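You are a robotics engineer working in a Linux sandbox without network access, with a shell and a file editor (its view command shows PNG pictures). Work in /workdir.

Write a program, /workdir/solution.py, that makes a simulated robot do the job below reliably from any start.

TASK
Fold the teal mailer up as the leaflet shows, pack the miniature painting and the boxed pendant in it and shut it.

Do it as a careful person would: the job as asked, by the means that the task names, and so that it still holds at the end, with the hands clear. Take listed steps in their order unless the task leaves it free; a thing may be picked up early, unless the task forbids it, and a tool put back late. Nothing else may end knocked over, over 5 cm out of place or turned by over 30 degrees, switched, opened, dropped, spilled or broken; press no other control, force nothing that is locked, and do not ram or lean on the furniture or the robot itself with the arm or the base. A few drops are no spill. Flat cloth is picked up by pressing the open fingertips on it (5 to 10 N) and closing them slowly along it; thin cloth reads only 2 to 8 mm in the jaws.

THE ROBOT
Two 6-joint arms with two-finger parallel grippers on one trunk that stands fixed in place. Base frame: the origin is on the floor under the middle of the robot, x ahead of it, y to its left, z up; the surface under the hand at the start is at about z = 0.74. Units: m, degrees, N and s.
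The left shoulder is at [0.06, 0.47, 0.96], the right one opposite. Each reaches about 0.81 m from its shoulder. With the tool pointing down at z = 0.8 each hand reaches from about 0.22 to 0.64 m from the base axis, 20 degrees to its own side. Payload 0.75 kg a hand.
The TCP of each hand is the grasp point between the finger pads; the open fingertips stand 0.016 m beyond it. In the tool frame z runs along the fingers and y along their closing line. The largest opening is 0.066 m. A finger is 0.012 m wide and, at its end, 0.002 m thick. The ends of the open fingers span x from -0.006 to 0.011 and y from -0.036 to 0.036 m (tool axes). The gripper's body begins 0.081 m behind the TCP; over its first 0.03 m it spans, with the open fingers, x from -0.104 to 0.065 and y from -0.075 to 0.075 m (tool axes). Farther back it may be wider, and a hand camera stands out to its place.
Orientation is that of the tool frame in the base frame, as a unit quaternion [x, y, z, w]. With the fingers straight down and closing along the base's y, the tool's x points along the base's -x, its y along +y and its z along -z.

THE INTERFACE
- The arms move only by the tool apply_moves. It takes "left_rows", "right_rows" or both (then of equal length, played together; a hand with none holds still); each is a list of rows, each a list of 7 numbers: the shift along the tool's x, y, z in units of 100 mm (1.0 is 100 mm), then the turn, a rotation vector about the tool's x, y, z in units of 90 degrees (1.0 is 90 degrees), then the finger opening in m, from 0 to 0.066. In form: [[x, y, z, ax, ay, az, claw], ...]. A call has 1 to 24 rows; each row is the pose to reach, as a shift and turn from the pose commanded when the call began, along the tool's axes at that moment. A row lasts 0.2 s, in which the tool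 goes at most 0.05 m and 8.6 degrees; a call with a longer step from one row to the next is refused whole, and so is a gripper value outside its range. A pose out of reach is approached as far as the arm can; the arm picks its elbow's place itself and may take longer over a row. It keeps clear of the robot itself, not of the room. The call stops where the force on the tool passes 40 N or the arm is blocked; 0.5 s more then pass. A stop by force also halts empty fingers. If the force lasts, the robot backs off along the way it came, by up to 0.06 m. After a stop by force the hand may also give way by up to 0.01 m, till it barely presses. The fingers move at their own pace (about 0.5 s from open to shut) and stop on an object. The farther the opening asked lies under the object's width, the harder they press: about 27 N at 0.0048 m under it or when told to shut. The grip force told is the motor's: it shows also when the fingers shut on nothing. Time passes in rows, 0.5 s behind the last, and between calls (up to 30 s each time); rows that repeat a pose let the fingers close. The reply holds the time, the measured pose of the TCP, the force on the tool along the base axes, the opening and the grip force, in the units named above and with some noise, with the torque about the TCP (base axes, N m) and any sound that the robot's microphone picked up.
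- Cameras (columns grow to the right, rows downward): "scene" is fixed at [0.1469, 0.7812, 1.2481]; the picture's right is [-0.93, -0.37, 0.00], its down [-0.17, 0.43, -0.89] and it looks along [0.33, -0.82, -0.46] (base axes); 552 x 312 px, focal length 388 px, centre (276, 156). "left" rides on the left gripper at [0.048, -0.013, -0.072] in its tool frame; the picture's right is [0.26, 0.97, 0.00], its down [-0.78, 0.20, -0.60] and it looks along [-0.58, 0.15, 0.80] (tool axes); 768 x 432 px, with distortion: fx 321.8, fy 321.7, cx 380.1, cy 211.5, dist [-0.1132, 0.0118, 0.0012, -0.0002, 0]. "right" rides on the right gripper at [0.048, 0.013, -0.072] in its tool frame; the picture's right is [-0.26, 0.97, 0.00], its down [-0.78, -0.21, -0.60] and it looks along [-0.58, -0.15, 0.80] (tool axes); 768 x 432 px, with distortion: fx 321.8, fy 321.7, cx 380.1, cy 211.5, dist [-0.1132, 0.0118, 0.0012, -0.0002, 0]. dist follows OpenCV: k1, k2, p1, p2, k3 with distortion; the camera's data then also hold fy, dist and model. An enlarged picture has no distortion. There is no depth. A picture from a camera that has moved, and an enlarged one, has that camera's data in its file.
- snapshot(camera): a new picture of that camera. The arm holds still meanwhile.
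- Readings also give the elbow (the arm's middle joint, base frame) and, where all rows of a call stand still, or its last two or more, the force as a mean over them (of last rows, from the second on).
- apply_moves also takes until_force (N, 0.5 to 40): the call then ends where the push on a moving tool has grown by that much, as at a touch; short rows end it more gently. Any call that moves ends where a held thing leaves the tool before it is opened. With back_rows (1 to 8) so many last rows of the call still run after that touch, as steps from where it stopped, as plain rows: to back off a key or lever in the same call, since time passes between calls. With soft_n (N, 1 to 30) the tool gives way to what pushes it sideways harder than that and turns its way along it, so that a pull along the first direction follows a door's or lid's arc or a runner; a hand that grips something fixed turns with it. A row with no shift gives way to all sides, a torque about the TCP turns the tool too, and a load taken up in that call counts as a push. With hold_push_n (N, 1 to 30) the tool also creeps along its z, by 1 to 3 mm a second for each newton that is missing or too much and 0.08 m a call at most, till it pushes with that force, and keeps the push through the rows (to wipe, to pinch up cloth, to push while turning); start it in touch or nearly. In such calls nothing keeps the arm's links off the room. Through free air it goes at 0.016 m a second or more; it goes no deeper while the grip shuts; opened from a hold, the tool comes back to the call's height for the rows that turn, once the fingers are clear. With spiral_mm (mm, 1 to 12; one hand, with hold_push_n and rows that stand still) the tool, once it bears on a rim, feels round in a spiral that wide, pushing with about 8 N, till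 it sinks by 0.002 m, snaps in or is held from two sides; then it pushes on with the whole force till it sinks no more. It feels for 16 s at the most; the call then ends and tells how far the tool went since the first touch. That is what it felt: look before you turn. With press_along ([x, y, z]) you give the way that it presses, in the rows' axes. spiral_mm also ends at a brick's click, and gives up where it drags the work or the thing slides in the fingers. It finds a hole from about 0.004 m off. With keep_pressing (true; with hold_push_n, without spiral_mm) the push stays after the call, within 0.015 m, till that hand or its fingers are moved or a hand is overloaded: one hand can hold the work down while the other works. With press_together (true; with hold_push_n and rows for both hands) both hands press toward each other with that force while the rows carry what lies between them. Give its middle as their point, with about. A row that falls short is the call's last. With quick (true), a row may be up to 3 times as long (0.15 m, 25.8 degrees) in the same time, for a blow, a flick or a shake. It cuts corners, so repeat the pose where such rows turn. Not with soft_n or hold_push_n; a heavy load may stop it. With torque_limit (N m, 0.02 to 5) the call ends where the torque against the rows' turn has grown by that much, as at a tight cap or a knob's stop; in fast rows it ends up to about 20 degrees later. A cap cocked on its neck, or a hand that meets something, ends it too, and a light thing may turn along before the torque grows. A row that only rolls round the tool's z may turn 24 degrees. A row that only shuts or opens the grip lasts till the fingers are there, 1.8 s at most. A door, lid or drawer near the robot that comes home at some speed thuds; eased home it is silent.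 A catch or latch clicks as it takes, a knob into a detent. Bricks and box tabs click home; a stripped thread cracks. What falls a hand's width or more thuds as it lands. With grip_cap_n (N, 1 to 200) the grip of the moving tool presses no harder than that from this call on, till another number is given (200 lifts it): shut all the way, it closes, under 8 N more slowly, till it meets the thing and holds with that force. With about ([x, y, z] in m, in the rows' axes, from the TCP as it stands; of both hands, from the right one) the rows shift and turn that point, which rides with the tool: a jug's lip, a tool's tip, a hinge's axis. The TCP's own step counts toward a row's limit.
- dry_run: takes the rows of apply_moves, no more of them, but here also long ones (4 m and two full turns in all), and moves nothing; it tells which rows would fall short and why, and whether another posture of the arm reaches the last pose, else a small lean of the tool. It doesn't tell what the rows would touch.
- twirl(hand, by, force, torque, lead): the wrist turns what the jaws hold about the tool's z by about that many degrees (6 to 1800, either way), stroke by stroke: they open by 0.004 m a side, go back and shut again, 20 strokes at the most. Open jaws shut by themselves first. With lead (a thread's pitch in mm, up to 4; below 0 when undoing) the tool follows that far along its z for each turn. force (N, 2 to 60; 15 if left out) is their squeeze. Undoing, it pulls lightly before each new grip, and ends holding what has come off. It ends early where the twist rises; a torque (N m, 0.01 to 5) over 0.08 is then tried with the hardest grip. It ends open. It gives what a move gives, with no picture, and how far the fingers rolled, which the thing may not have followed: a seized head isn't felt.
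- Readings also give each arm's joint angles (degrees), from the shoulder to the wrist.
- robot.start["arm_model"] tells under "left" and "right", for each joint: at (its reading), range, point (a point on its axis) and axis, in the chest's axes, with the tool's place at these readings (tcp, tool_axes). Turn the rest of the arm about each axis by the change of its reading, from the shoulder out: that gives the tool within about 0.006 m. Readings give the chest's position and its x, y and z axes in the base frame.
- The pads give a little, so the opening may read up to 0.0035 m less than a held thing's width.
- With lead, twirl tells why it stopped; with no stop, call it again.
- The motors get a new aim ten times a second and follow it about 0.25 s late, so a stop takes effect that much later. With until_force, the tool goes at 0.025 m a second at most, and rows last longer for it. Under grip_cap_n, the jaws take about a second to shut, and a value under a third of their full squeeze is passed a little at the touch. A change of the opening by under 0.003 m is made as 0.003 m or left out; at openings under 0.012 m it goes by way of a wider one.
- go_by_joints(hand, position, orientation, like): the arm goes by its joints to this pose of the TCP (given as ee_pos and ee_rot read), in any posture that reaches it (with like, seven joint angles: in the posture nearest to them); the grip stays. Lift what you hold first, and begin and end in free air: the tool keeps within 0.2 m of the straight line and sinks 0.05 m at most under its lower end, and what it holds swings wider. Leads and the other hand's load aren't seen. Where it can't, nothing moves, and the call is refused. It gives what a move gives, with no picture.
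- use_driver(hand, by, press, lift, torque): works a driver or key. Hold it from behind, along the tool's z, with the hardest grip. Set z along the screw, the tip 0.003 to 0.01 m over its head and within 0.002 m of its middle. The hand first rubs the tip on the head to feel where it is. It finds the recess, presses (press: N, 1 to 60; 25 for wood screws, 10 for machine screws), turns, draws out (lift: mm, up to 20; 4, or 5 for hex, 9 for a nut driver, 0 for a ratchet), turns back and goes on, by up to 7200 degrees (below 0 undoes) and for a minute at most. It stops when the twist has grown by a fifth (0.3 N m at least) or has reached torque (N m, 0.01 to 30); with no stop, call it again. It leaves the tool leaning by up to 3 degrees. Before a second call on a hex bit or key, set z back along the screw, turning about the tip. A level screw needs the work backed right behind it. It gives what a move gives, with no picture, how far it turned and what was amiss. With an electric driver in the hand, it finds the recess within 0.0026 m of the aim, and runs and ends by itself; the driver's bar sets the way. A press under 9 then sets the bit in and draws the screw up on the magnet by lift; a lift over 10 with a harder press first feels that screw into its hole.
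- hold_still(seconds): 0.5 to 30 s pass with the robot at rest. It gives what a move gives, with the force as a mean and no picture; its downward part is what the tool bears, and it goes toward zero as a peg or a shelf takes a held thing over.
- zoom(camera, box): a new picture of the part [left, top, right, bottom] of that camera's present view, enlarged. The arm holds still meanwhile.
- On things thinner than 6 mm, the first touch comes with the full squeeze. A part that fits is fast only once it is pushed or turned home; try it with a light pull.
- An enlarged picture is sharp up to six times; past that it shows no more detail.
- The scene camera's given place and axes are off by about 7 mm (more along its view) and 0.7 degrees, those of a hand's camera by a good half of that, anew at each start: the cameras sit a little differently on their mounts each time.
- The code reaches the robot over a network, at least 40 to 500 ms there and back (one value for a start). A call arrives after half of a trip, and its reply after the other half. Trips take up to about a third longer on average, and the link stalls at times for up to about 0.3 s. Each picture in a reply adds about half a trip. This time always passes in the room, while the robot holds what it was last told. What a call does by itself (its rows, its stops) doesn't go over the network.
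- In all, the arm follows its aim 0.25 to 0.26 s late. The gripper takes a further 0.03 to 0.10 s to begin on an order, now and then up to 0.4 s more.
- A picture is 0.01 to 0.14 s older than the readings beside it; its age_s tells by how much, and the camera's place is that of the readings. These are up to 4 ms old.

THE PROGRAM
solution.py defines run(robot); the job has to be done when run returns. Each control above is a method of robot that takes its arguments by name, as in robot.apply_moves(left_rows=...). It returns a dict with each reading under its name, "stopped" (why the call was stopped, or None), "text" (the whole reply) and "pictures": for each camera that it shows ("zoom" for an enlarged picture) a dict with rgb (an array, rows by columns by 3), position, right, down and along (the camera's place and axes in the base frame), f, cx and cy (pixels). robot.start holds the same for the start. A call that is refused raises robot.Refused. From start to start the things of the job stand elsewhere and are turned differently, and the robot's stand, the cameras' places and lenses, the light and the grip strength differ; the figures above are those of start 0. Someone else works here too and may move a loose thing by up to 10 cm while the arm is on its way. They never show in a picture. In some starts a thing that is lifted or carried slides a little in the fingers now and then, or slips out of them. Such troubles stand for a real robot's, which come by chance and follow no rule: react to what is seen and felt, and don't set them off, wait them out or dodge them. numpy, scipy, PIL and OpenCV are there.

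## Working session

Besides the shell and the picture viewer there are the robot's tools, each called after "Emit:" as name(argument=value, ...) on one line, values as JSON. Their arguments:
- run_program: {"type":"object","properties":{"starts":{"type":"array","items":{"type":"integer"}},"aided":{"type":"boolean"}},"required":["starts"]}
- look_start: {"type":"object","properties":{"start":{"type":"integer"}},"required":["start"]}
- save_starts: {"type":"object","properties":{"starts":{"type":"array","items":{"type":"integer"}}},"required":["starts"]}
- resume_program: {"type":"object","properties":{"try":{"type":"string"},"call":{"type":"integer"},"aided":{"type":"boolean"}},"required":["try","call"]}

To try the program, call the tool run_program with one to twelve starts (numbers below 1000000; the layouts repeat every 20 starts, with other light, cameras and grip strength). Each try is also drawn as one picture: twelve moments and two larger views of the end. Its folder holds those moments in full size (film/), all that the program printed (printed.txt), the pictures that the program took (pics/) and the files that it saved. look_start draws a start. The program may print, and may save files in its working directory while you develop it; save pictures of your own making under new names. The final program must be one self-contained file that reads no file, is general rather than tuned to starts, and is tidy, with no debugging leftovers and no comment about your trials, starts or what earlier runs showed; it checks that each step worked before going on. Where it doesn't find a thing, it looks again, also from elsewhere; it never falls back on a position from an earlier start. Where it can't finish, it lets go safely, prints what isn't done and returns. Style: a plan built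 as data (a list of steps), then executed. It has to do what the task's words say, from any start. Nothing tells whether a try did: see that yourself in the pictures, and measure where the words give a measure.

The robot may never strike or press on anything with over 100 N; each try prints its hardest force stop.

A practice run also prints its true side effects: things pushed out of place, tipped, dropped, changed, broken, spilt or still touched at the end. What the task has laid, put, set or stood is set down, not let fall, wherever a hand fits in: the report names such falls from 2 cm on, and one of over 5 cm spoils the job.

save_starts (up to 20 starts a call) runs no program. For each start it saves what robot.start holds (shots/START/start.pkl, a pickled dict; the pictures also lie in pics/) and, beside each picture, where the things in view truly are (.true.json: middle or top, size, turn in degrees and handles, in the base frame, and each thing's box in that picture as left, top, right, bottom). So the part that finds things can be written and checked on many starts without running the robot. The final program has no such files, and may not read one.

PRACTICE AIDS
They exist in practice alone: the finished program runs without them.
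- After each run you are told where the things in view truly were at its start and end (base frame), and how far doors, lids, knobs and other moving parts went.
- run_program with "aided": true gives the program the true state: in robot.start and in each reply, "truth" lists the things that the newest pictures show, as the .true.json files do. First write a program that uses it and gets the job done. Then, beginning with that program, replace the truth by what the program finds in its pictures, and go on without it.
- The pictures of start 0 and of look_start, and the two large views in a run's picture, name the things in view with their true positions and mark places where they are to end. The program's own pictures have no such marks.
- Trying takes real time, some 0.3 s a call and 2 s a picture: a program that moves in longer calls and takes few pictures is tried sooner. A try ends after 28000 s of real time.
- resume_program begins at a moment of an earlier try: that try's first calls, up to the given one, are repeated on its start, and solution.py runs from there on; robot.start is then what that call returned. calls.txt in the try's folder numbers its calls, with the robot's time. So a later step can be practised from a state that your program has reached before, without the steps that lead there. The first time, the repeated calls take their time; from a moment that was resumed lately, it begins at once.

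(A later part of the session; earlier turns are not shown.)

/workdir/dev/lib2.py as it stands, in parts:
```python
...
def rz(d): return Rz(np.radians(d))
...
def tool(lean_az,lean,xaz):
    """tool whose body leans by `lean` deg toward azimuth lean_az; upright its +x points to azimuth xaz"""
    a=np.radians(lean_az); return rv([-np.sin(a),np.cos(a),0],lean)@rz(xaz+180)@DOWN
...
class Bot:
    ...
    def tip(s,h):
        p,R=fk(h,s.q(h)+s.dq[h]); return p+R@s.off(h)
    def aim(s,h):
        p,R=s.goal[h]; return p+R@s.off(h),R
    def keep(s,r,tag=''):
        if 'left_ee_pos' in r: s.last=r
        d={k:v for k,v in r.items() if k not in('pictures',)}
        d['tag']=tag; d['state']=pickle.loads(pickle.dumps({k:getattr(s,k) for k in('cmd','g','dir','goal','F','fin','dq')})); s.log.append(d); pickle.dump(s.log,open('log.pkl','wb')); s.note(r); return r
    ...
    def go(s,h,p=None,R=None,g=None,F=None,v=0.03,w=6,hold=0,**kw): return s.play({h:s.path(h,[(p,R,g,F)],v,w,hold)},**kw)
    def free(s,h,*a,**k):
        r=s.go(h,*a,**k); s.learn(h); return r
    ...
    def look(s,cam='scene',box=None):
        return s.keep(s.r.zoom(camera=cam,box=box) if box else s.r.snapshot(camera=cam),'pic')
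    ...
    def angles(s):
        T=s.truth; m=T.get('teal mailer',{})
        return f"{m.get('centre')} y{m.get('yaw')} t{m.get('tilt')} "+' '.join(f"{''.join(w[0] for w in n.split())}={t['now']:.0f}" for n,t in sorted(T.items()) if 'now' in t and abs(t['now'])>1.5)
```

View /workdir/tmp/a.png

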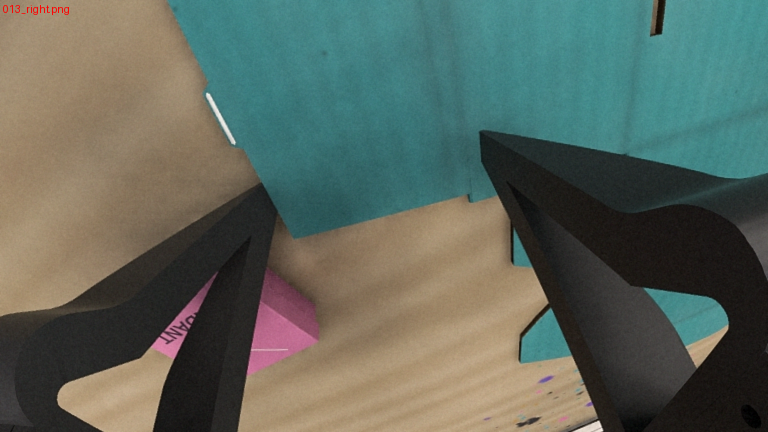

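```bash
cd /workdir; ls -la . dev tmp | head -120
```

```text
.:
total 48
drwxr-xr-x  8 agent agent 4096 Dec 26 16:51 .
drwxr-xr-x 22 root  root  4096 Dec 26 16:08 ..
drwxr-xr-x  2 agent agent 4096 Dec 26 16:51 dev
drwxr-xr-x  2 agent agent 4096 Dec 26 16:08 pics
drwxr-xr-x 14 agent agent 4096 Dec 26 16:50 runs
drwxr-xr-x 22 agent agent 4096 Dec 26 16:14 shots
-rw-r--r--  1 agent agent 7498 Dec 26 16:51 solution.py
drwxr-xr-x  3 agent agent 4096 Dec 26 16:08 start0
-rw-r--r--  1 agent agent 1148 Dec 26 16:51 state.pkl
drwxr-xr-x  2 agent agent 4096 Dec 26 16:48 tmp

dev:
total 76
drwxr-xr-x 2 agent agent 4096 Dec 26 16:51 .
drwxr-xr-x 8 agent agent 4096 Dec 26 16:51 ..
-rw-r--r-- 1 agent agent 1207 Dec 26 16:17 e1.py
-rw-r--r-- 1 agent agent 1173 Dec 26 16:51 e10.py
-rw-r--r-- 1 agent agent 1263 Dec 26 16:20 e2.py
-rw-r--r-- 1 agent agent 1180 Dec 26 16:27 e3.py
-rw-r--r-- 1 agent agent  988 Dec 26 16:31 e4.py
-rw-r--r-- 1 agent agent 1199 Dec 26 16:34 e5.py
-rw-r--r-- 1 agent agent  988 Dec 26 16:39 e6.py
-rw-r--r-- 1 agent agent 1102 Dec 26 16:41 e7.py
-rw-r--r-- 1 agent agent 1481 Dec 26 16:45 e8.py
-rw-r--r-- 1 agent agent 1642 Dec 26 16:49 e9.py
-rw-r--r-- 1 agent agent 1789 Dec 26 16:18 lib0.py
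-rw-r--r-- 1 agent agent 4656 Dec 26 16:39 lib1.py
-rw-r--r-- 1 agent agent 6325 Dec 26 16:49 lib2.py
-rwxr-xr-x 1 agent agent  425 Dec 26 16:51 st.sh
-rw-r--r-- 1 agent agent 4080 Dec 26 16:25 vis.py

tmp:
total 5532
drwxr-xr-x 2 agent agent    4096 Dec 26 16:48 .
drwxr-xr-x 8 agent agent    4096 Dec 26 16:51 ..
-rw-r--r-- 1 agent agent  449560 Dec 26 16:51 a.png
-rw-r--r-- 1 agent agent    7232 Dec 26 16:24 fits.pkl
-rw-r--r-- 1 agent agent    6051 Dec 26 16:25 fits2.pkl
-rw-r--r-- 1 agent agent    1426 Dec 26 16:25 k1.py
-rw-r--r-- 1 agent agent    1999 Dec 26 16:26 k2.py
-rw-r--r-- 1 agent agent     801 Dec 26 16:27 k3.py
-rw-r--r-- 1 agent agent     953 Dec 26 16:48 lag.py
-rw-r--r-- 1 agent agent     722 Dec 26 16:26 lay.py
-rw-r--r-- 1 agent agent 2477757 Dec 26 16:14 m_scene0.png
-rw-r--r-- 1 agent agent 2655561 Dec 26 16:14 m_scene1.png
-rw-r--r-- 1 agent agent     473 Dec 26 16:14 mont.py
-rw-r--r-- 1 agent agent     462 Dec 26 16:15 mont2.py
-rw-r--r-- 1 agent agent     452 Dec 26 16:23 r1.py
-rw-r--r-- 1 agent agent    1532 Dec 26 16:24 r2.py
-rw-r--r-- 1 agent agent    1241 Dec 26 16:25 r3.py
-rw-r--r-- 1 agent agent     862 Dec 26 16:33 st.py
-rw-r--r-- 1 agent agent    1380 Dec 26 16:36 st2.py
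-rw-r--r-- 1 agent agent     729 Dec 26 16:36 st3.py
```

```bash
cd /workdir; cat dev/lib2.py; cat dev/e9.py; cat dev/e10.py; cat dev/st.sh
```

```text
import numpy as np, time, pickle, os, sys
from scipy.spatial.transform import Rotation as Rot
np.set_printoptions(suppress=True, precision=4, linewidth=200)
def rv(ax,d):
    ax=np.array(ax,float); return Rot.from_rotvec(ax/np.linalg.norm(ax)*np.radians(d)).as_matrix()
def Rz(a): c,s=np.cos(a),np.sin(a); return np.array([[c,-s,0],[s,c,0],[0,0,1.]])
def Ry(a): c,s=np.cos(a),np.sin(a); return np.array([[c,0,s],[0,1.,0],[-s,0,c]])
def rz(d): return Rz(np.radians(d))
DOWN=np.array([[-1,0,0],[0,1,0],[0,0,-1.]])
SG={'left':-1,'right':1}
UP,FORE,HAND,KINK=0.30585,0.3,0.19973,np.radians(11.226)
def shoulder(h): return np.array([0.06,-0.47*SG[h],0.96])
def chain(h,q):
    s=shoulder(h); A=Rz(q[0]); e=s+A@Ry(q[1]+KINK)[:,2]*UP; B=A@Ry(q[1]+q[2]); w=e+B[:,2]*FORE
    C=B@Rz(q[3]); R=C@Ry(q[4])@Rz(q[5])
    return w+R[:,2]*HAND,R,np.array([s,s,e,w,w,w]),np.array([A[:,2],A[:,1],A[:,1],B[:,2],C[:,1],R[:,2]])
def fk(h,q): return chain(h,q)[:2]
def ik(h,p,R):
    w=p-R[:,2]*HAND-shoulder(h); d=np.linalg.norm(w)
    c=(d*d-UP**2-FORE**2)/(2*UP*FORE)
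    if c>0.995: raise ValueError(f'out of reach {h} {p} {d}')
    e=np.arccos(c); q0=np.arctan2(w[1],w[0]); q1=np.arctan2(np.hypot(w[0],w[1]),w[2])-np.arctan2(FORE*np.sin(e),UP+FORE*c)-KINK; q2=e+KINK
    M=(Rz(q0)@Ry(q1+q2)).T@R
    return np.array([q0,q1,q2,np.arctan2(M[1,2],M[0,2]),np.arccos(np.clip(M[2,2],-1,1)),np.arctan2(M[2,1],-M[2,0])])
def tool(lean_az,lean,xaz):
    """tool whose body leans by `lean` deg toward azimuth lean_az; upright its +x points to azimuth xaz"""
    a=np.radians(lean_az); return rv([-np.sin(a),np.cos(a),0],lean)@rz(xaz+180)@DOWN
TIP=np.array([0.0025,0,0.016])
KP=np.array([70,280,350,50,100,20.])
def lag(q,d):
    g=np.sin(q[1]+KINK)*0.7+np.sin(q[1]+q[2])*0.3
    hi=np.array([.2,np.interp(g,[.4,.65,.8,.9],[.45,.3,.12,-.25]),np.interp(g,[.4,.65,.85],[.4,.5,1.]),.25,.25,.3])
    lo=np.array([-.2,np.interp(g,[.37,.62,.71,.85],[-.52,-1.05,-1.4,-2.]),np.interp(g,[.4,.65,.8,.9],[-.5,-.35,-.15,.15]),-.25,-.3,-.3])
    return np.radians((hi+lo)/2+(hi-lo)/2*d)
class Bot:
    def __init__(s,robot,dq):
        s.r=robot; s.last=robot.start; s.cmd={}; s.g={}; s.log=[]; s.dq=dq; s.truth={}; s.dir={}; s.goal={}; s.F={}; s.fin={h:0 for h in SG}
        s.note(robot.start)
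        if 'left_ee_pos' not in s.last: s.last=robot.hold_still(seconds=0.5)
        for h in SG:
            s.g[h]=float(np.clip(s.last[h+'_finger_gap'],0,0.066)); s.dir[h]=np.zeros(6); s.sync(h)
        if os.path.exists('/workdir/state.pkl') and s.last['clock']>1:
            S=pickle.load(open('/workdir/state.pkl','rb'))
            for k in S: setattr(s,k,S[k])
    def q(s,h): return ik(h,np.array(s.last[h+'_ee_pos']),Rot.from_quat(s.last[h+'_ee_rot']).as_matrix())
    def sync(s,h,F=None):
        q=s.q(h); s.F[h]=np.zeros(3) if F is None else np.array(F,float); s.goal[h]=fk(h,q+s.dq[h]); s.cmd[h]=q+lag(q,s.dir[h])+s.give(h,q,s.F[h])
    def off(s,h): return TIP+[0,s.fin[h]*s.g[h]/2,0]
    def give(s,h,q,F):
        p,R,o,a=chain(h,q); return np.cross(a,p+R@s.off(h)-o)@F/KP
    def tip(s,h):
        p,R=fk(h,s.q(h)+s.dq[h]); return p+R@s.off(h)
    def aim(s,h):
        p,R=s.goal[h]; return p+R@s.off(h),R
    def keep(s,r,tag=''):
        if 'left_ee_pos' in r: s.last=r
        d={k:v for k,v in r.items() if k not in('pictures',)}
        d['tag']=tag; d['state']=pickle.loads(pickle.dumps({k:getattr(s,k) for k in('cmd','g','dir','goal','F','fin','dq')})); s.log.append(d); pickle.dump(s.log,open('log.pkl','wb')); s.note(r); return r
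    def path(s,h,way,v=0.03,w=6,hold=0):
        (p0,R0),g0,F0=s.aim(h),s.g[h],s.F[h]; out=[]
        for wp in way:
            p,R,g,F=(list(wp)+[None]*3)[:4]
            p=p0 if p is None else np.array(p,float); R=R0 if R is None else R; g=g0 if g is None else g; F=np.zeros(3) if F is None else np.array(F,float)
            d=Rot.from_matrix(R0.T@R).as_rotvec()
            n=max(1,int(np.ceil(max(np.linalg.norm(p-p0)/v,np.degrees(np.linalg.norm(d))/w))))
            out+=[(p0+(p-p0)*k/n,R0@Rot.from_rotvec(d*k/n).as_matrix(),g,F0+(F-F0)*k/n) for k in range(1,n+1)]
            p0,R0,g0,F0=p,R,g,F
        return out+[out[-1]]*hold
    def play(s,paths,free=True,**kw):
        n=max(len(p) for p in paths.values()); pts={}
        for h,P in paths.items():
            pts[h]=[]; q0=ik(h,*s.goal[h])-s.dq[h]; d=s.dir[h]
            for p,R,g,F in P+[P[-1]]*(n-len(P)):
                goal=(p-R@(TIP+[0,s.fin[h]*g/2,0]),R); q=ik(h,*goal)-s.dq[h]; d=np.clip(d+np.degrees(q-q0)/0.15,-1,1); q0=q
                pts[h].append((q+lag(q,d)+s.give(h,q,F),g,d,goal,F))
        for i in range(0,n,24):
            a={}
            for h in pts:
                c,A=fk(h,s.cmd[h]); a[h+'_rows']=[]
                for e in pts[h][i:i+24]:
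                    p,R=fk(h,e[0]); a[h+'_rows'].append([float(x) for x in (*(A.T@(p-c)*10),*(Rot.from_matrix(A.T@R).as_rotvec()/(np.pi/2)),e[1])])
            r=s.r.apply_moves(**a,**kw); s.last=r
            for h in pts: s.cmd[h],s.g[h],s.dir[h],s.goal[h],s.F[h]=pts[h][i:i+24][-1]
            extra=[x for x in r['text'].split('\n') if not x.startswith(('left_','right_','chest','clock')) and 'joints allow' not in x]
            if extra: print('NOTE',extra)
            bad=r['stopped'] or 'out of reach' in r['text']
            if bad:
                for h in pts: s.sync(h); s.cmd[h]=s.q(h)
            s.keep(r,'go '+' '.join(pts))
            if bad: break
        return r
    def learn(s,h,gain=0.7):
        q=s.q(h); s.cmd[h]=s.cmd[h]+gain*(q+lag(q,s.dir[h])-s.cmd[h])
    def go(s,h,p=None,R=None,g=None,F=None,v=0.03,w=6,hold=0,**kw): return s.play({h:s.path(h,[(p,R,g,F)],v,w,hold)},**kw)
    def free(s,h,*a,**k):
        r=s.go(h,*a,**k); s.learn(h); return r
    def via(s,h,way,v=0.03,w=6,hold=0,**kw): return s.play({h:s.path(h,way,v,w,hold)},**kw)
    def look(s,cam='scene',box=None):
        return s.keep(s.r.zoom(camera=cam,box=box) if box else s.r.snapshot(camera=cam),'pic')
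    def note(s,r):
        s.truth={t['name'].replace('teal mailer ',''):t for t in r.get('truth',[])}
    def angles(s):
        T=s.truth; m=T.get('teal mailer',{})
        return f"{m.get('centre')} y{m.get('yaw')} t{m.get('tilt')} "+' '.join(f"{''.join(w[0] for w in n.split())}={t['now']:.0f}" for n,t in sorted(T.items()) if 'now' in t and abs(t['now'])>1.5)
DQ6={'left':np.radians([1.27,0.25,-0.45,-2.35,1.64,1.58]),'right':np.radians([1.89,0.75,-0.62,-4.5,-0.49,0.68])}
C=np.array([0.35,-0.008,0.74]); YAW=-108.0
def M(x,y,z): return C+rz(YAW)@np.array([x,y,z])/1000
def V(*v): return rz(YAW)@np.array(v,float)
def inv(p): return (rz(YAW).T@(p-C)*1000).round(1)
def T(a,l,x): return tool(a+YAW,l,x+YAW)
def run(robot):
    b=Bot(robot,DQ6)
    def rep(h,tag=''):
        a=[b.truth.get(n,{}).get('now',0) for n in ('right outer wall','right wall top','right inner wall')]; c=np.radians(np.cumsum(a))
        e=np.array([88.3+np.cos(c)@[58.9,7,56.8],np.sin(c)@[58.9,7,56.8]])
        print(tag,'aim',inv(b.aim(h)[0]),'tip',inv(b.tip(h)),'edge',e.round(1),'F',(rz(YAW).T@b.last.get(h+'_mean force',b.last[h+'_force'])).round(0),a,b.truth['teal mailer']['centre'][:2])
    b.free('right',M(250,20,150),T(0,8,-90))
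    b.free('left',M(-40,0,100),T(170,30,-90),g=0.0)
    b.free('left',M(-40,0,15)); rep('left')
    b.go('left',M(-40,0,3),v=0.005); rep('left')
    b.go('left',F=[0,0,-15],hold=2); rep('left')
    b.fin['right']=-int(np.sign(b.aim('right')[1][2,1]))
    b.free('right',M(217,30,30)); rep('right')
    b.free('right',M(217,30,6)); rep('right')
    b.go('right',M(216,30,0),F=[0,0,-3]); rep('right')
    b.go('right',M(211,30,0),F=V(-3,0,-2),v=0.003); rep('right')
    b.go('right',M(211,30,0),F=V(-4,0,0)); rep('right')
    b.look('right')
    def arc(a,r): return M(151+r*np.cos(np.radians(a)),30,r*np.sin(np.radians(a)))
    for a in (10,20,30,40,50,60):
        b.go('right',arc(a,60),F=V(-4*np.cos(np.radians(a)),0,-4*np.sin(np.radians(a))),v=0.003); rep('right')
    b.look('right')
DQ6={'left':np.radians([1.27,0.25,-0.45,-2.35,1.64,1.58]),'right':np.radians([1.89,0.75,-0.62,-4.5,-0.49,0.68])}
C=np.array([0.35,-0.008,0.74]); YAW=-108.0
def M(x,y,z): return C+rz(YAW)@np.array([x,y,z])/1000
def V(*v): return rz(YAW)@np.array(v,float)
def inv(p): return (rz(YAW).T@(p-C)*1000).round(1)
def T(a,l,x): return tool(a+YAW,l,x+YAW)
def run(robot):
    b=Bot(robot,DQ6)
    def rep(h,tag=''):
        a=[b.truth.get(n,{}).get('now',0) for n in ('right outer wall','right wall top','right inner wall')]; c=np.radians(np.cumsum(a))
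        e=np.array([88.3+np.cos(c)@[58.9,7,56.8],np.sin(c)@[58.9,7,56.8]])
        print(tag,'aim',inv(b.aim(h)[0]),'tip',inv(b.tip(h)),'edge',e.round(1),'F',(rz(YAW).T@b.last.get(h+'_mean force',b.last[h+'_force'])).round(0),a,b.truth['teal mailer']['centre'][:2])
    def arc(a,r): return M(151+r*np.cos(np.radians(a)),30,r*np.sin(np.radians(a)))
    print(b.fin)
    z=[[180,80,308,152],[450,80,578,152]][0]
    b.look('right'); b.look('right',z)
    for a in (10,20,30,35,40,43):
        b.go('right',arc(a,60),F=V(-4*np.cos(np.radians(a)),0,-4*np.sin(np.radians(a))),v=0.003); rep('right'); b.look('right',[200,130,328,202])
#!/bin/bash
# usage: st.sh run call -> state.pkl with the controller state after that call
python3 - "$1" "$2" <<'P'
import sys,pickle
log=pickle.load(open(f'/workdir/runs/{sys.argv[1]}/log.pkl','rb')); n=len(open(f'/workdir/runs/{sys.argv[1]}/calls.txt').read().strip().split('\n'))
e=log[int(sys.argv[2])-1-(n-len(log))]; pickle.dump(e['state'],open('/workdir/state.pkl','wb')); print(n,len(log),e['tag'],e.get('clock'))
P
```

```bash
cd /workdir; cat dev/vis.py; cat tmp/k2.py; cat tmp/mont2.py
```

```text
import numpy as np, cv2, json, pickle, glob
from PIL import Image
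from scipy.spatial.transform import Rotation as Rot
np.set_printoptions(suppress=True, precision=4, linewidth=200)
def loadpic(f):
    p=json.load(open(f.replace('.png','.json'))); p['rgb']=np.array(Image.open(f).convert('RGB'))
    for k in('position','right','down','along'): p[k]=np.array(p[k])
    return p
def camR(p):
    R=np.array([p['right'],p['down'],p['along']]).T
    u,_,v=np.linalg.svd(R); return u@v
def proj_c(p,X):
    x=X[...,0]/X[...,2]; y=X[...,1]/X[...,2]
    if 'dist' in p:
        k1,k2,p1,p2,k3=p['dist']; r2=np.minimum(x*x+y*y,3.5); d=1+k1*r2+k2*r2*r2+k3*r2**3
        x,y=x*d+2*p1*x*y+p2*(r2+2*x*x), y*d+p1*(r2+2*y*y)+2*p2*x*y
    return np.stack([p['f']*x+p['cx']-0.5,p.get('fy',p['f'])*y+p['cy']-0.5],-1)
def proj(p,X,R=None,t=None):
    R=camR(p) if R is None else R; t=p['position'] if t is None else t
    return proj_c(p,(X-t)@R)
def rz(d): return Rot.from_euler('z',d,degrees=True).as_matrix()
def rect(p,c,yaw,R=None,t=None,s=2,box=(-230,-130,230,280),z=0.0):
    xs=np.arange(box[0],box[2],1/s)/1000; ys=np.arange(box[3],box[1],-1/s)/1000
    G=np.stack([*np.meshgrid(xs,ys),np.full((len(ys),len(xs)),z)],-1)@rz(yaw).T+c
    uv=proj(p,G,R,t).astype(np.float32)
    return cv2.remap(p['rgb'],uv[...,0],uv[...,1],cv2.INTER_CUBIC)
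from scipy.optimize import least_squares
from scipy.ndimage import map_coordinates, gaussian_filter, gaussian_filter1d
HALF=[[(13,-110.3),(82,-110.3)],[(88,-108.3),(106.5,-107),(133,-93),(133,-59)],[(135,-52.7),(147,-52.7)],[(151,-48.6),(210.5,-46),(210.5,-12)],[(210.5,12),(210.5,46),(151,48.6)],[(147,52.7),(135,52.7)],
      [(133,59),(133,93),(106.5,107),(100,107.4)],[(100,121),(110,131),(120,144),(127.7,154.5),(127.7,185.5),(81,202.5)],[(73.5,214),(73.5,238),(70,251),(63,259),(52,263),(0,263)]]
def outline(half=None,step=4.0):
    P=[];N=[]
    for ch in (half or HALF):
        for a,b in zip(ch[:-1],ch[1:]):
            a=np.array(a,float);b=np.array(b,float);L=np.linalg.norm(b-a);d=(b-a)/L;n=max(1,int(L/step))
            for k in range(n):
                q=a+(b-a)*(k+.5)/n
                for s in(1,-1): P.append([s*q[0],q[1],0]);N.append([s*d[1],-d[0],0])
    return np.array(P)/1000,np.array(N)
def teal(rgb):
    f=rgb.astype(np.float32); return gaussian_filter(f[...,1]-f[...,0],0.6), gaussian_filter(f.sum(2)/3,0.6)
def fitcam(p,c,yaw,R=None,t=None,half=None,verbose=False):
    P,N=outline(half); P=P@rz(yaw).T+c; N=N@rz(yaw).T
    R=camR(p) if R is None else R; t=p['position'].copy() if t is None else t
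    R0,t0=R.copy(),t.copy()
    T,L=teal(p['rgb']); H,W=T.shape; lev=np.percentile(T,97)
    for rad in (30,20,12,6,4,3,3):
        uv=proj(p,P,R,t); d=proj(p,P+N*0.001,R,t)-uv
        tg=proj(p,P+np.cross(N,[0,0,1])*0.001,R,t)-uv; tg/=np.linalg.norm(tg,axis=1)[:,None]
        n=np.stack([tg[:,1],-tg[:,0]],1); n*=np.sign((n*d).sum(1))[:,None]
        s=np.arange(-rad-7,rad+7.01,0.5); Q=uv[:,None]+n[:,None]*s[None,:,None]
        pr=map_coordinates(T,[Q[...,1],Q[...,0]],order=1,mode='nearest'); lu=map_coordinates(L,[Q[...,1],Q[...,0]],order=1,mode='nearest')
        g=-np.gradient(pr,axis=1)*2
        out=np.roll(pr,-13,1); outl=np.roll(lu,-13,1); ins=np.roll(pr,5,1)
        g=g*(out<0)*(outl>70)*(ins>0.4*lev)*(np.abs(s)<=rad)
        k=g.argmax(1); i=np.arange(len(P)); k=np.clip(k,1,len(s)-2)
        a,b,c_=g[i,k-1],g[i,k],g[i,k+1]; off=s[k]+0.5*np.clip(0.5*(a-c_)/(a-2*b+c_-1e-9),-.5,.5)
        e=uv+n*off[:,None]
        ok=(b>0.12*lev)&(e[:,0]>3)&(e[:,0]<W-4)&(e[:,1]>3)&(e[:,1]<H-4)&(((P-t)@R)[:,2]>0.03)&(np.hypot(*(((P-t)@R)[:,:2]/((P-t)@R)[:,2:]).T)<1.8)
        def res(x):
            Rn=Rot.from_rotvec(x[:3]).as_matrix()@R0; tn=t0+x[3:]
            return np.r_[((proj(p,P[ok],Rn,tn)-e[ok])*n[ok]).sum(1),x[:3]/0.05*rad/6,x[3:]/0.02*rad/6]
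        x=least_squares(res,np.r_[Rot.from_matrix(R@R0.T).as_rotvec(),t-t0],loss='cauchy',f_scale=rad/5).x
        R=Rot.from_rotvec(x[:3]).as_matrix()@R0; t=t0+x[3:]
    r=res(x)[:-6]
    fitcam.last=(ok,e,n)
    return R,t,ok.sum(),np.median(np.abs(r))
exec(open('tmp/k1.py').read().split("for h in('left'")[0])
for h in('left','right'):
    fs=[f for f in fits if h in f]; L=[st]+[log[i-1] for i,l in enumerate(log) if l['tag']=='snap '+h]
    D=[]
    for f,l in zip(fs,L):
        p=loadpic(f); R,t=fits[f]; q=l[h+'_joint angles']; tcp,Rt,ax,pt=fk(st['arm_model'][h],q)
        Rr=Rot.from_quat(l[h+'_ee_rot']).as_matrix(); pr=np.array(l[h+'_ee_pos'])
        w=Rot.from_matrix(R@camR(p).T).as_rotvec(); d=t-p['position']
        idx=[0,1,3,4,5,6]
        Jq=np.vstack([np.cross(ax,p['position']-pt).T,ax.T])[:,idx]
        Jm=np.zeros((6,6)); Jm[:3,:3]=Rr; Jm[3:,3:]=Rr
        m=[(pt[3]+pt[1])/2,(pt[3]+pt[5])/2,pt[6]]; ms=[0.8,0.8,0.9]
        tau=[sum(ms[k]*np.cross(m[k]-pt[j],[0,0,-9.8])@ax[j] for k in range(3) if k>=lo) for j,lo in zip(idx,[0,0,1,2,2,2])]
        Jf=np.vstack([np.cross(ax,pr-pt).T,ax.T])[:,idx]
        fr=Jf.T@np.r_[l[h+'_force'],l[h+'_torque']]
        Jb=np.zeros((6,6)); Jb[:3,:3]=np.eye(3); Jb[3:,3:]=np.eye(3); Jb[:3,3:]=np.cross(np.eye(3),p['position']-[0.35,0,.74]).T
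        D.append((np.r_[d,w],Jq,Jm,Jq*np.array(tau),Jb,Jq*fr,Rr,pr-p['position'],fr,tau))
    for name,use in (('q',[1]),('q+mount',[1,2]),('q+m+grav',[1,2,3]),('q+m+grav+base',[1,2,3,4]),('q+m+g+fr',[1,2,3,5])):
        W=np.diag([1,1,1,.15,.15,.15])/0.0005
        pri={1:[.04]*6,2:[.003]*3+[.006]*3,3:[.005]*3+[.01]*3,4:[.001]*3+[.003]*3,5:[.003]*3+[.02]*3}
        A=np.vstack([W@np.hstack([d[u] for u in use]) for d in D]); y=np.concatenate([W@d[0] for d in D]); pr_=np.concatenate([pri[u] for u in use])
        x=np.linalg.solve(A.T@A+np.diag(1/pr_**2),A.T@y)
        r=np.array([d[0]-np.hstack([d[u] for u in use])@x for d in D])
        tip=np.array([ri[:3]+np.cross(ri[3:],d[7]) for ri,d in zip(r,D)])
        print(h,name,'tip rms mm',(tip.std(0)*1000).round(2),'rot',np.degrees(r[:,3:].std(0)).round(2))
        print('    q',np.degrees(x[:6]).round(2),'rest',(x[6:]*1000).round(1))
    print(np.array([d[8] for d in D]).round(2)[:8])
import sys,glob
from PIL import Image, ImageDraw
out=sys.argv[1]; cols=int(sys.argv[2]); w=int(sys.argv[3]); fs=sys.argv[4:]
ims=[Image.open(f).convert('RGB') for f in fs]
h=int(w*ims[0].size[1]/ims[0].size[0])
rows=(len(ims)+cols-1)//cols
W=Image.new('RGB',(w*cols,h*rows))
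for j,im in enumerate(ims):
    im=im.resize((w,h),Image.LANCZOS); ImageDraw.Draw(im).text((3,3),fs[j].split('/')[-1],fill=(255,0,0))
    W.paste(im,((j%cols)*w,(j//cols)*h))
W.save(out)
```

View /workdir/start0/pics/000_scene.png

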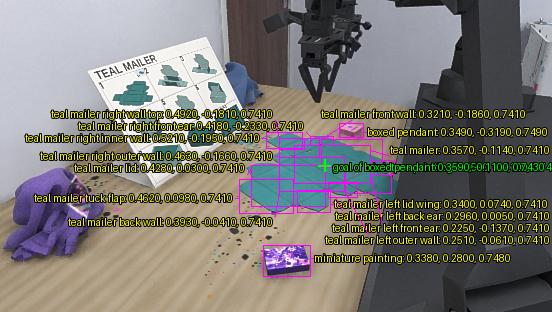

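Emit:
resume_program(try="runs/013_start6", call=11, aided=true)

```text
start 6: the program ran to its end; ended at 22 s after 14 calls; force stops 0; side effects: mailer is still touched; picture: runs/014_start6/film.png
truly, at the start (base frame, m): teal mailer middle [0.35, -0.008, 0.741], turned -108.0 degrees; miniature painting middle [0.365, 0.304, 0.748], turned -84.0 degrees; teal mailer inside top [0.354, -0.009, 0.743], turned -108.0 degrees; boxed pendant middle [0.338, -0.267, 0.749], turned -91.0 degrees; teal mailer right wall top middle [0.303, -0.152, 0.741], turned to -0.0 degrees (shut 90.0, open 0.0); teal mailer right outer wall middle [0.314, -0.12, 0.741], turned to -0.0 degrees (shut 90.0, open 0.0); teal mailer right inner wall middle [0.293, -0.182, 0.741], turned to -0.0 degrees (shut 90.0, open 0.0); teal mailer right back ear middle [0.392, -0.135, 0.741], turned to 0.0 degrees (shut 90.0, open 0.0); teal mailer right front ear middle [0.241, -0.085, 0.741], turned to -0.0 degrees (shut 90.0, open 0.0); teal mailer right lid wing middle [0.472, -0.152, 0.741], turned to 0.0 degrees (shut 90.0, open 0.0); teal mailer back wall middle [0.428, -0.034, 0.741], turned to -0.0 degrees (shut 90.0, open 0.0); teal mailer left front ear middle [0.308, 0.119, 0.741], turned to -0.0 degrees (shut 90.0, open 0.0); teal mailer front wall middle [0.274, 0.017, 0.741], turned to 0.0 degrees (shut 90.0, open 0.0); teal mailer left wall top middle [0.398, 0.135, 0.741], turned to -0.0 degrees (shut 90.0, open 0.0); teal mailer left inner wall middle [0.408, 0.165, 0.741], turned to -0.0 degrees (shut 90.0, open 0.0); teal mailer left outer wall middle [0.387, 0.104, 0.741], turned to -0.0 degrees (shut 90.0, open 0.0)
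truly, at the end (base frame, m): teal mailer middle [0.351, -0.009, 0.741], turned -108.0 degrees; miniature painting middle [0.365, 0.304, 0.748], turned -84.0 degrees; teal mailer inside top [0.355, -0.01, 0.743], turned -108.0 degrees; boxed pendant middle [0.338, -0.267, 0.749], turned -91.0 degrees; teal mailer right wall top middle [0.304, -0.152, 0.742], turned to -0.9 degrees (shut 90.0, open 0.0); teal mailer right inner wall middle [0.294, -0.182, 0.742], turned to -0.9 degrees (shut 90.0, open 0.0); teal mailer left outer wall middle [0.388, 0.103, 0.741], turned to 0.0 degrees (shut 90.0, open 0.0); teal mailer right outer wall middle [0.314, -0.121, 0.742], turned to 0.9 degrees (shut 90.0, open 0.0); teal mailer back wall middle [0.428, -0.034, 0.741], turned to 0.0 degrees (shut 90.0, open 0.0); teal mailer right back ear middle [0.393, -0.136, 0.742], turned to 0.0 degrees (shut 90.0, open 0.0); teal mailer front wall middle [0.275, 0.016, 0.742], turned to 0.0 degrees (shut 90.0, open 0.0); teal mailer left back ear middle [0.46, 0.069, 0.741], turned to 0.0 degrees (shut 90.0, open 0.0); teal mailer left front ear middle [0.309, 0.118, 0.742], turned to 0.0 degrees (shut 90.0, open 0.0); teal mailer left wall top middle [0.398, 0.135, 0.742], turned to -0.0 degrees (shut 90.0, open 0.0); teal mailer left inner wall middle [0.408, 0.165, 0.742], turned to -0.0 degrees (shut 90.0, open 0.0); teal mailer right front ear middle [0.242, -0.086, 0.742], turned to 0.0 degrees (shut 90.0, open 0.0)
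truly, parts that move: teal mailer right wall top turns from 90 (shut) to 0 (open) degrees: -0 at the start, -0.9 to 13.4 on the way, -0.9 at the end; teal mailer right outer wall turns from 90 (shut) to 0 (open) degrees: -0 at the start, -0 to 5.8 on the way, 0.9 at the end; teal mailer right inner wall turns from 90 (shut) to 0 (open) degrees: -0 at the start, -0.9 to 13.2 on the way, -0.9 at the end; teal mailer right back ear turns from 90 (shut) to 0 (open) degrees: 0 at the start, 0 to 0 on the way, 0 at the end; teal mailer right front ear turns from 90 (shut) to 0 (open) degrees: -0 at the start, -0 to -0 on the way, 0 at the end; teal mailer right lid wing turns from 90 (shut) to 0 (open) degrees: 0 at the start, 0 to 0 on the way, 0 at the end; teal mailer back wall turns from 90 (shut) to 0 (open) degrees: -0 at the start, -0 to -0 on the way, 0 at the end; teal mailer left front ear turns from 90 (shut) to 0 (open) degrees: -0 at the start, -0 to -0 on the way, 0 at the end
{'left': 0, 'right': -1}
 aim [210.1  30.   10.4] tip [209.5  29.6   8.4] edge [210.7   8.4] F [ 2. -0. -7.] [2.5, 1.6, 1.3] [0.351, -0.009]
 aim [207.4  30.   20.5] tip [209.   29.7  17.7] edge [209.6  17.4] F [ 3. -0. -6.] [4.8, 3.6, 3.2] [0.351, -0.009]
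 aim [203.  30.  30.] tip [206.4  30.   26.7] edge [207.2  26.6] F [ 4.  1. -6.] [5.7, 7.2, 6.8] [0.351, -0.009]
 aim [200.1  30.   34.4] tip [205.   30.   30.4] edge [205.8  30.4] F [ 6. -1. -6.] [5.8, 9.0, 8.7] [0.351, -0.009]
 aim [197.   30.   38.6] tip [202.2  30.1  34.2] edge [202.9  34.1] F [ 6.  0. -4.] [3.5, 13.4, 13.2] [0.351, -0.009]
 aim [194.9  30.   40.9] tip [193.9  30.1  39.2] edge [211.   0.] F [ 1. -1. -6.] [0.9, -0.9, -0.9] [0.351, -0.009]
```

```bash
cd /workdir; ls runs/014_start6/pics; python3 tmp/mont2.py tmp/a.png 3 512 $(ls runs/014_start6/pics/*.png | tail -8)
```

```text
014_right.json
014_right.png
015_right.json
015_right.png
016_zoom.json
016_zoom.png
018_zoom.json
018_zoom.png
021_zoom.json
021_zoom.png
023_zoom.json
023_zoom.png
025_zoom.json
025_zoom.png
027_zoom.json
027_zoom.png
030_zoom.json
030_zoom.png
```

View /workdir/tmp/a.png

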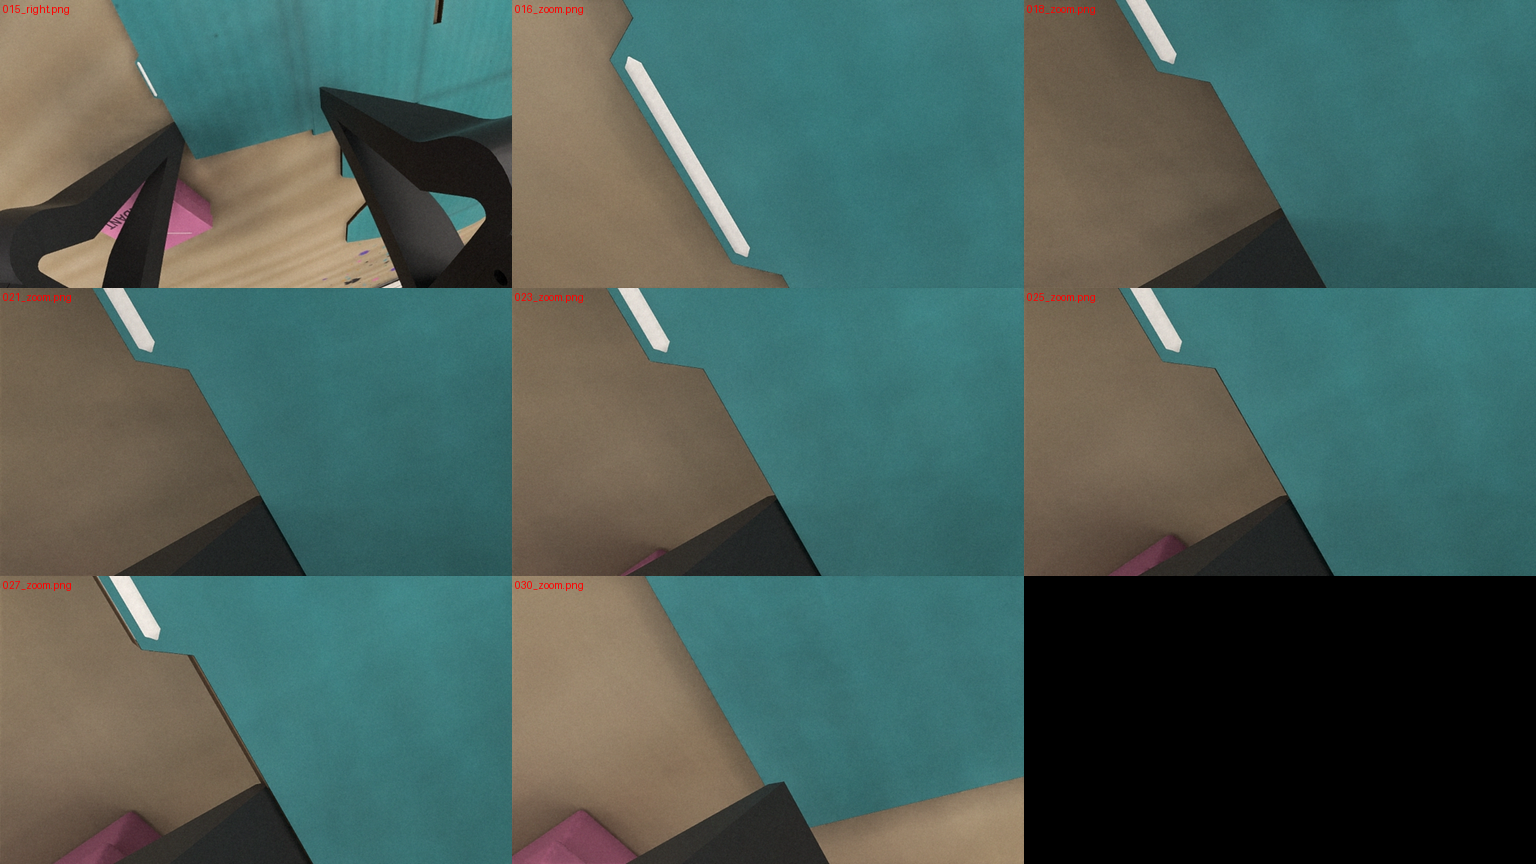

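```bash
cd /workdir; cat > dev/h6.py <<'E'
DQ6={'left':np.radians([1.27,0.25,-0.45,-2.35,1.64,1.58]),'right':np.radians([1.89,0.75,-0.62,-4.5,-0.49,0.68])}
C=np.array([0.35,-0.008,0.74]); YAW=-108.0
def M(x,y,z): return C+rz(YAW)@np.array([x,y,z])/1000
def V(*v): return rz(YAW)@np.array(v,float)
def inv(p): return (rz(YAW).T@(p-C)*1000).round(1)
def T(a,l,x): return tool(a+YAW,l,x+YAW)
def cs(a): return np.cos(np.radians(a)),np.sin(np.radians(a))
def rep(b,h,tag=''):
    print(tag,'aim',inv(b.aim(h)[0]),'tip',inv(b.tip(h)),'F',(rz(YAW).T@b.last.get(h+'_mean force',b.last[h+'_force'])).round(0),b.angles())
E
cat > dev/e11.py <<'E'
def run(robot):
    b=Bot(robot,DQ6)
    b.free('right',M(170,75,150),T(0,3,-90))
    b.free('left',M(-20,80,100),T(190,30,-90),g=0.0)
    b.free('left',M(-20,80,15))
    b.go('left',M(-20,80,3),v=0.005)
    b.go('left',F=[0,0,-15],hold=2); rep(b,'left')
    b.fin['right']=-int(np.sign(b.aim('right')[1][2,1]))
    b.free('right',M(139,75,30))
    b.free('right',M(139,75,6)); rep(b,'right')
    b.go('right',M(138,75,0),F=[0,0,-4]); rep(b,'right')
    b.go('right',M(132.4,75,0),F=V(-3,0,-3),v=0.003); rep(b,'right')
    b.go('right',M(132.4,75,0),F=V(-5,0,0)); rep(b,'right')
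    b.look('right')
    for a in range(10,131,10):
        c,s=cs(a)
        b.go('right',M(85+47.4*c,75,47.4*s),F=V(-5*c,0,-5*s),v=0.004); rep(b,'right',a)
    b.look('right')
    b.go('right',b.aim('right')[0]+[0,0,0.04]); rep(b,'right')
    b.look('right'); b.keep(robot.hold_still(seconds=3)); rep(b,'right')
E
cat dev/lib2.py dev/h6.py dev/e11.py > solution.py
```

```text
(no output)
```

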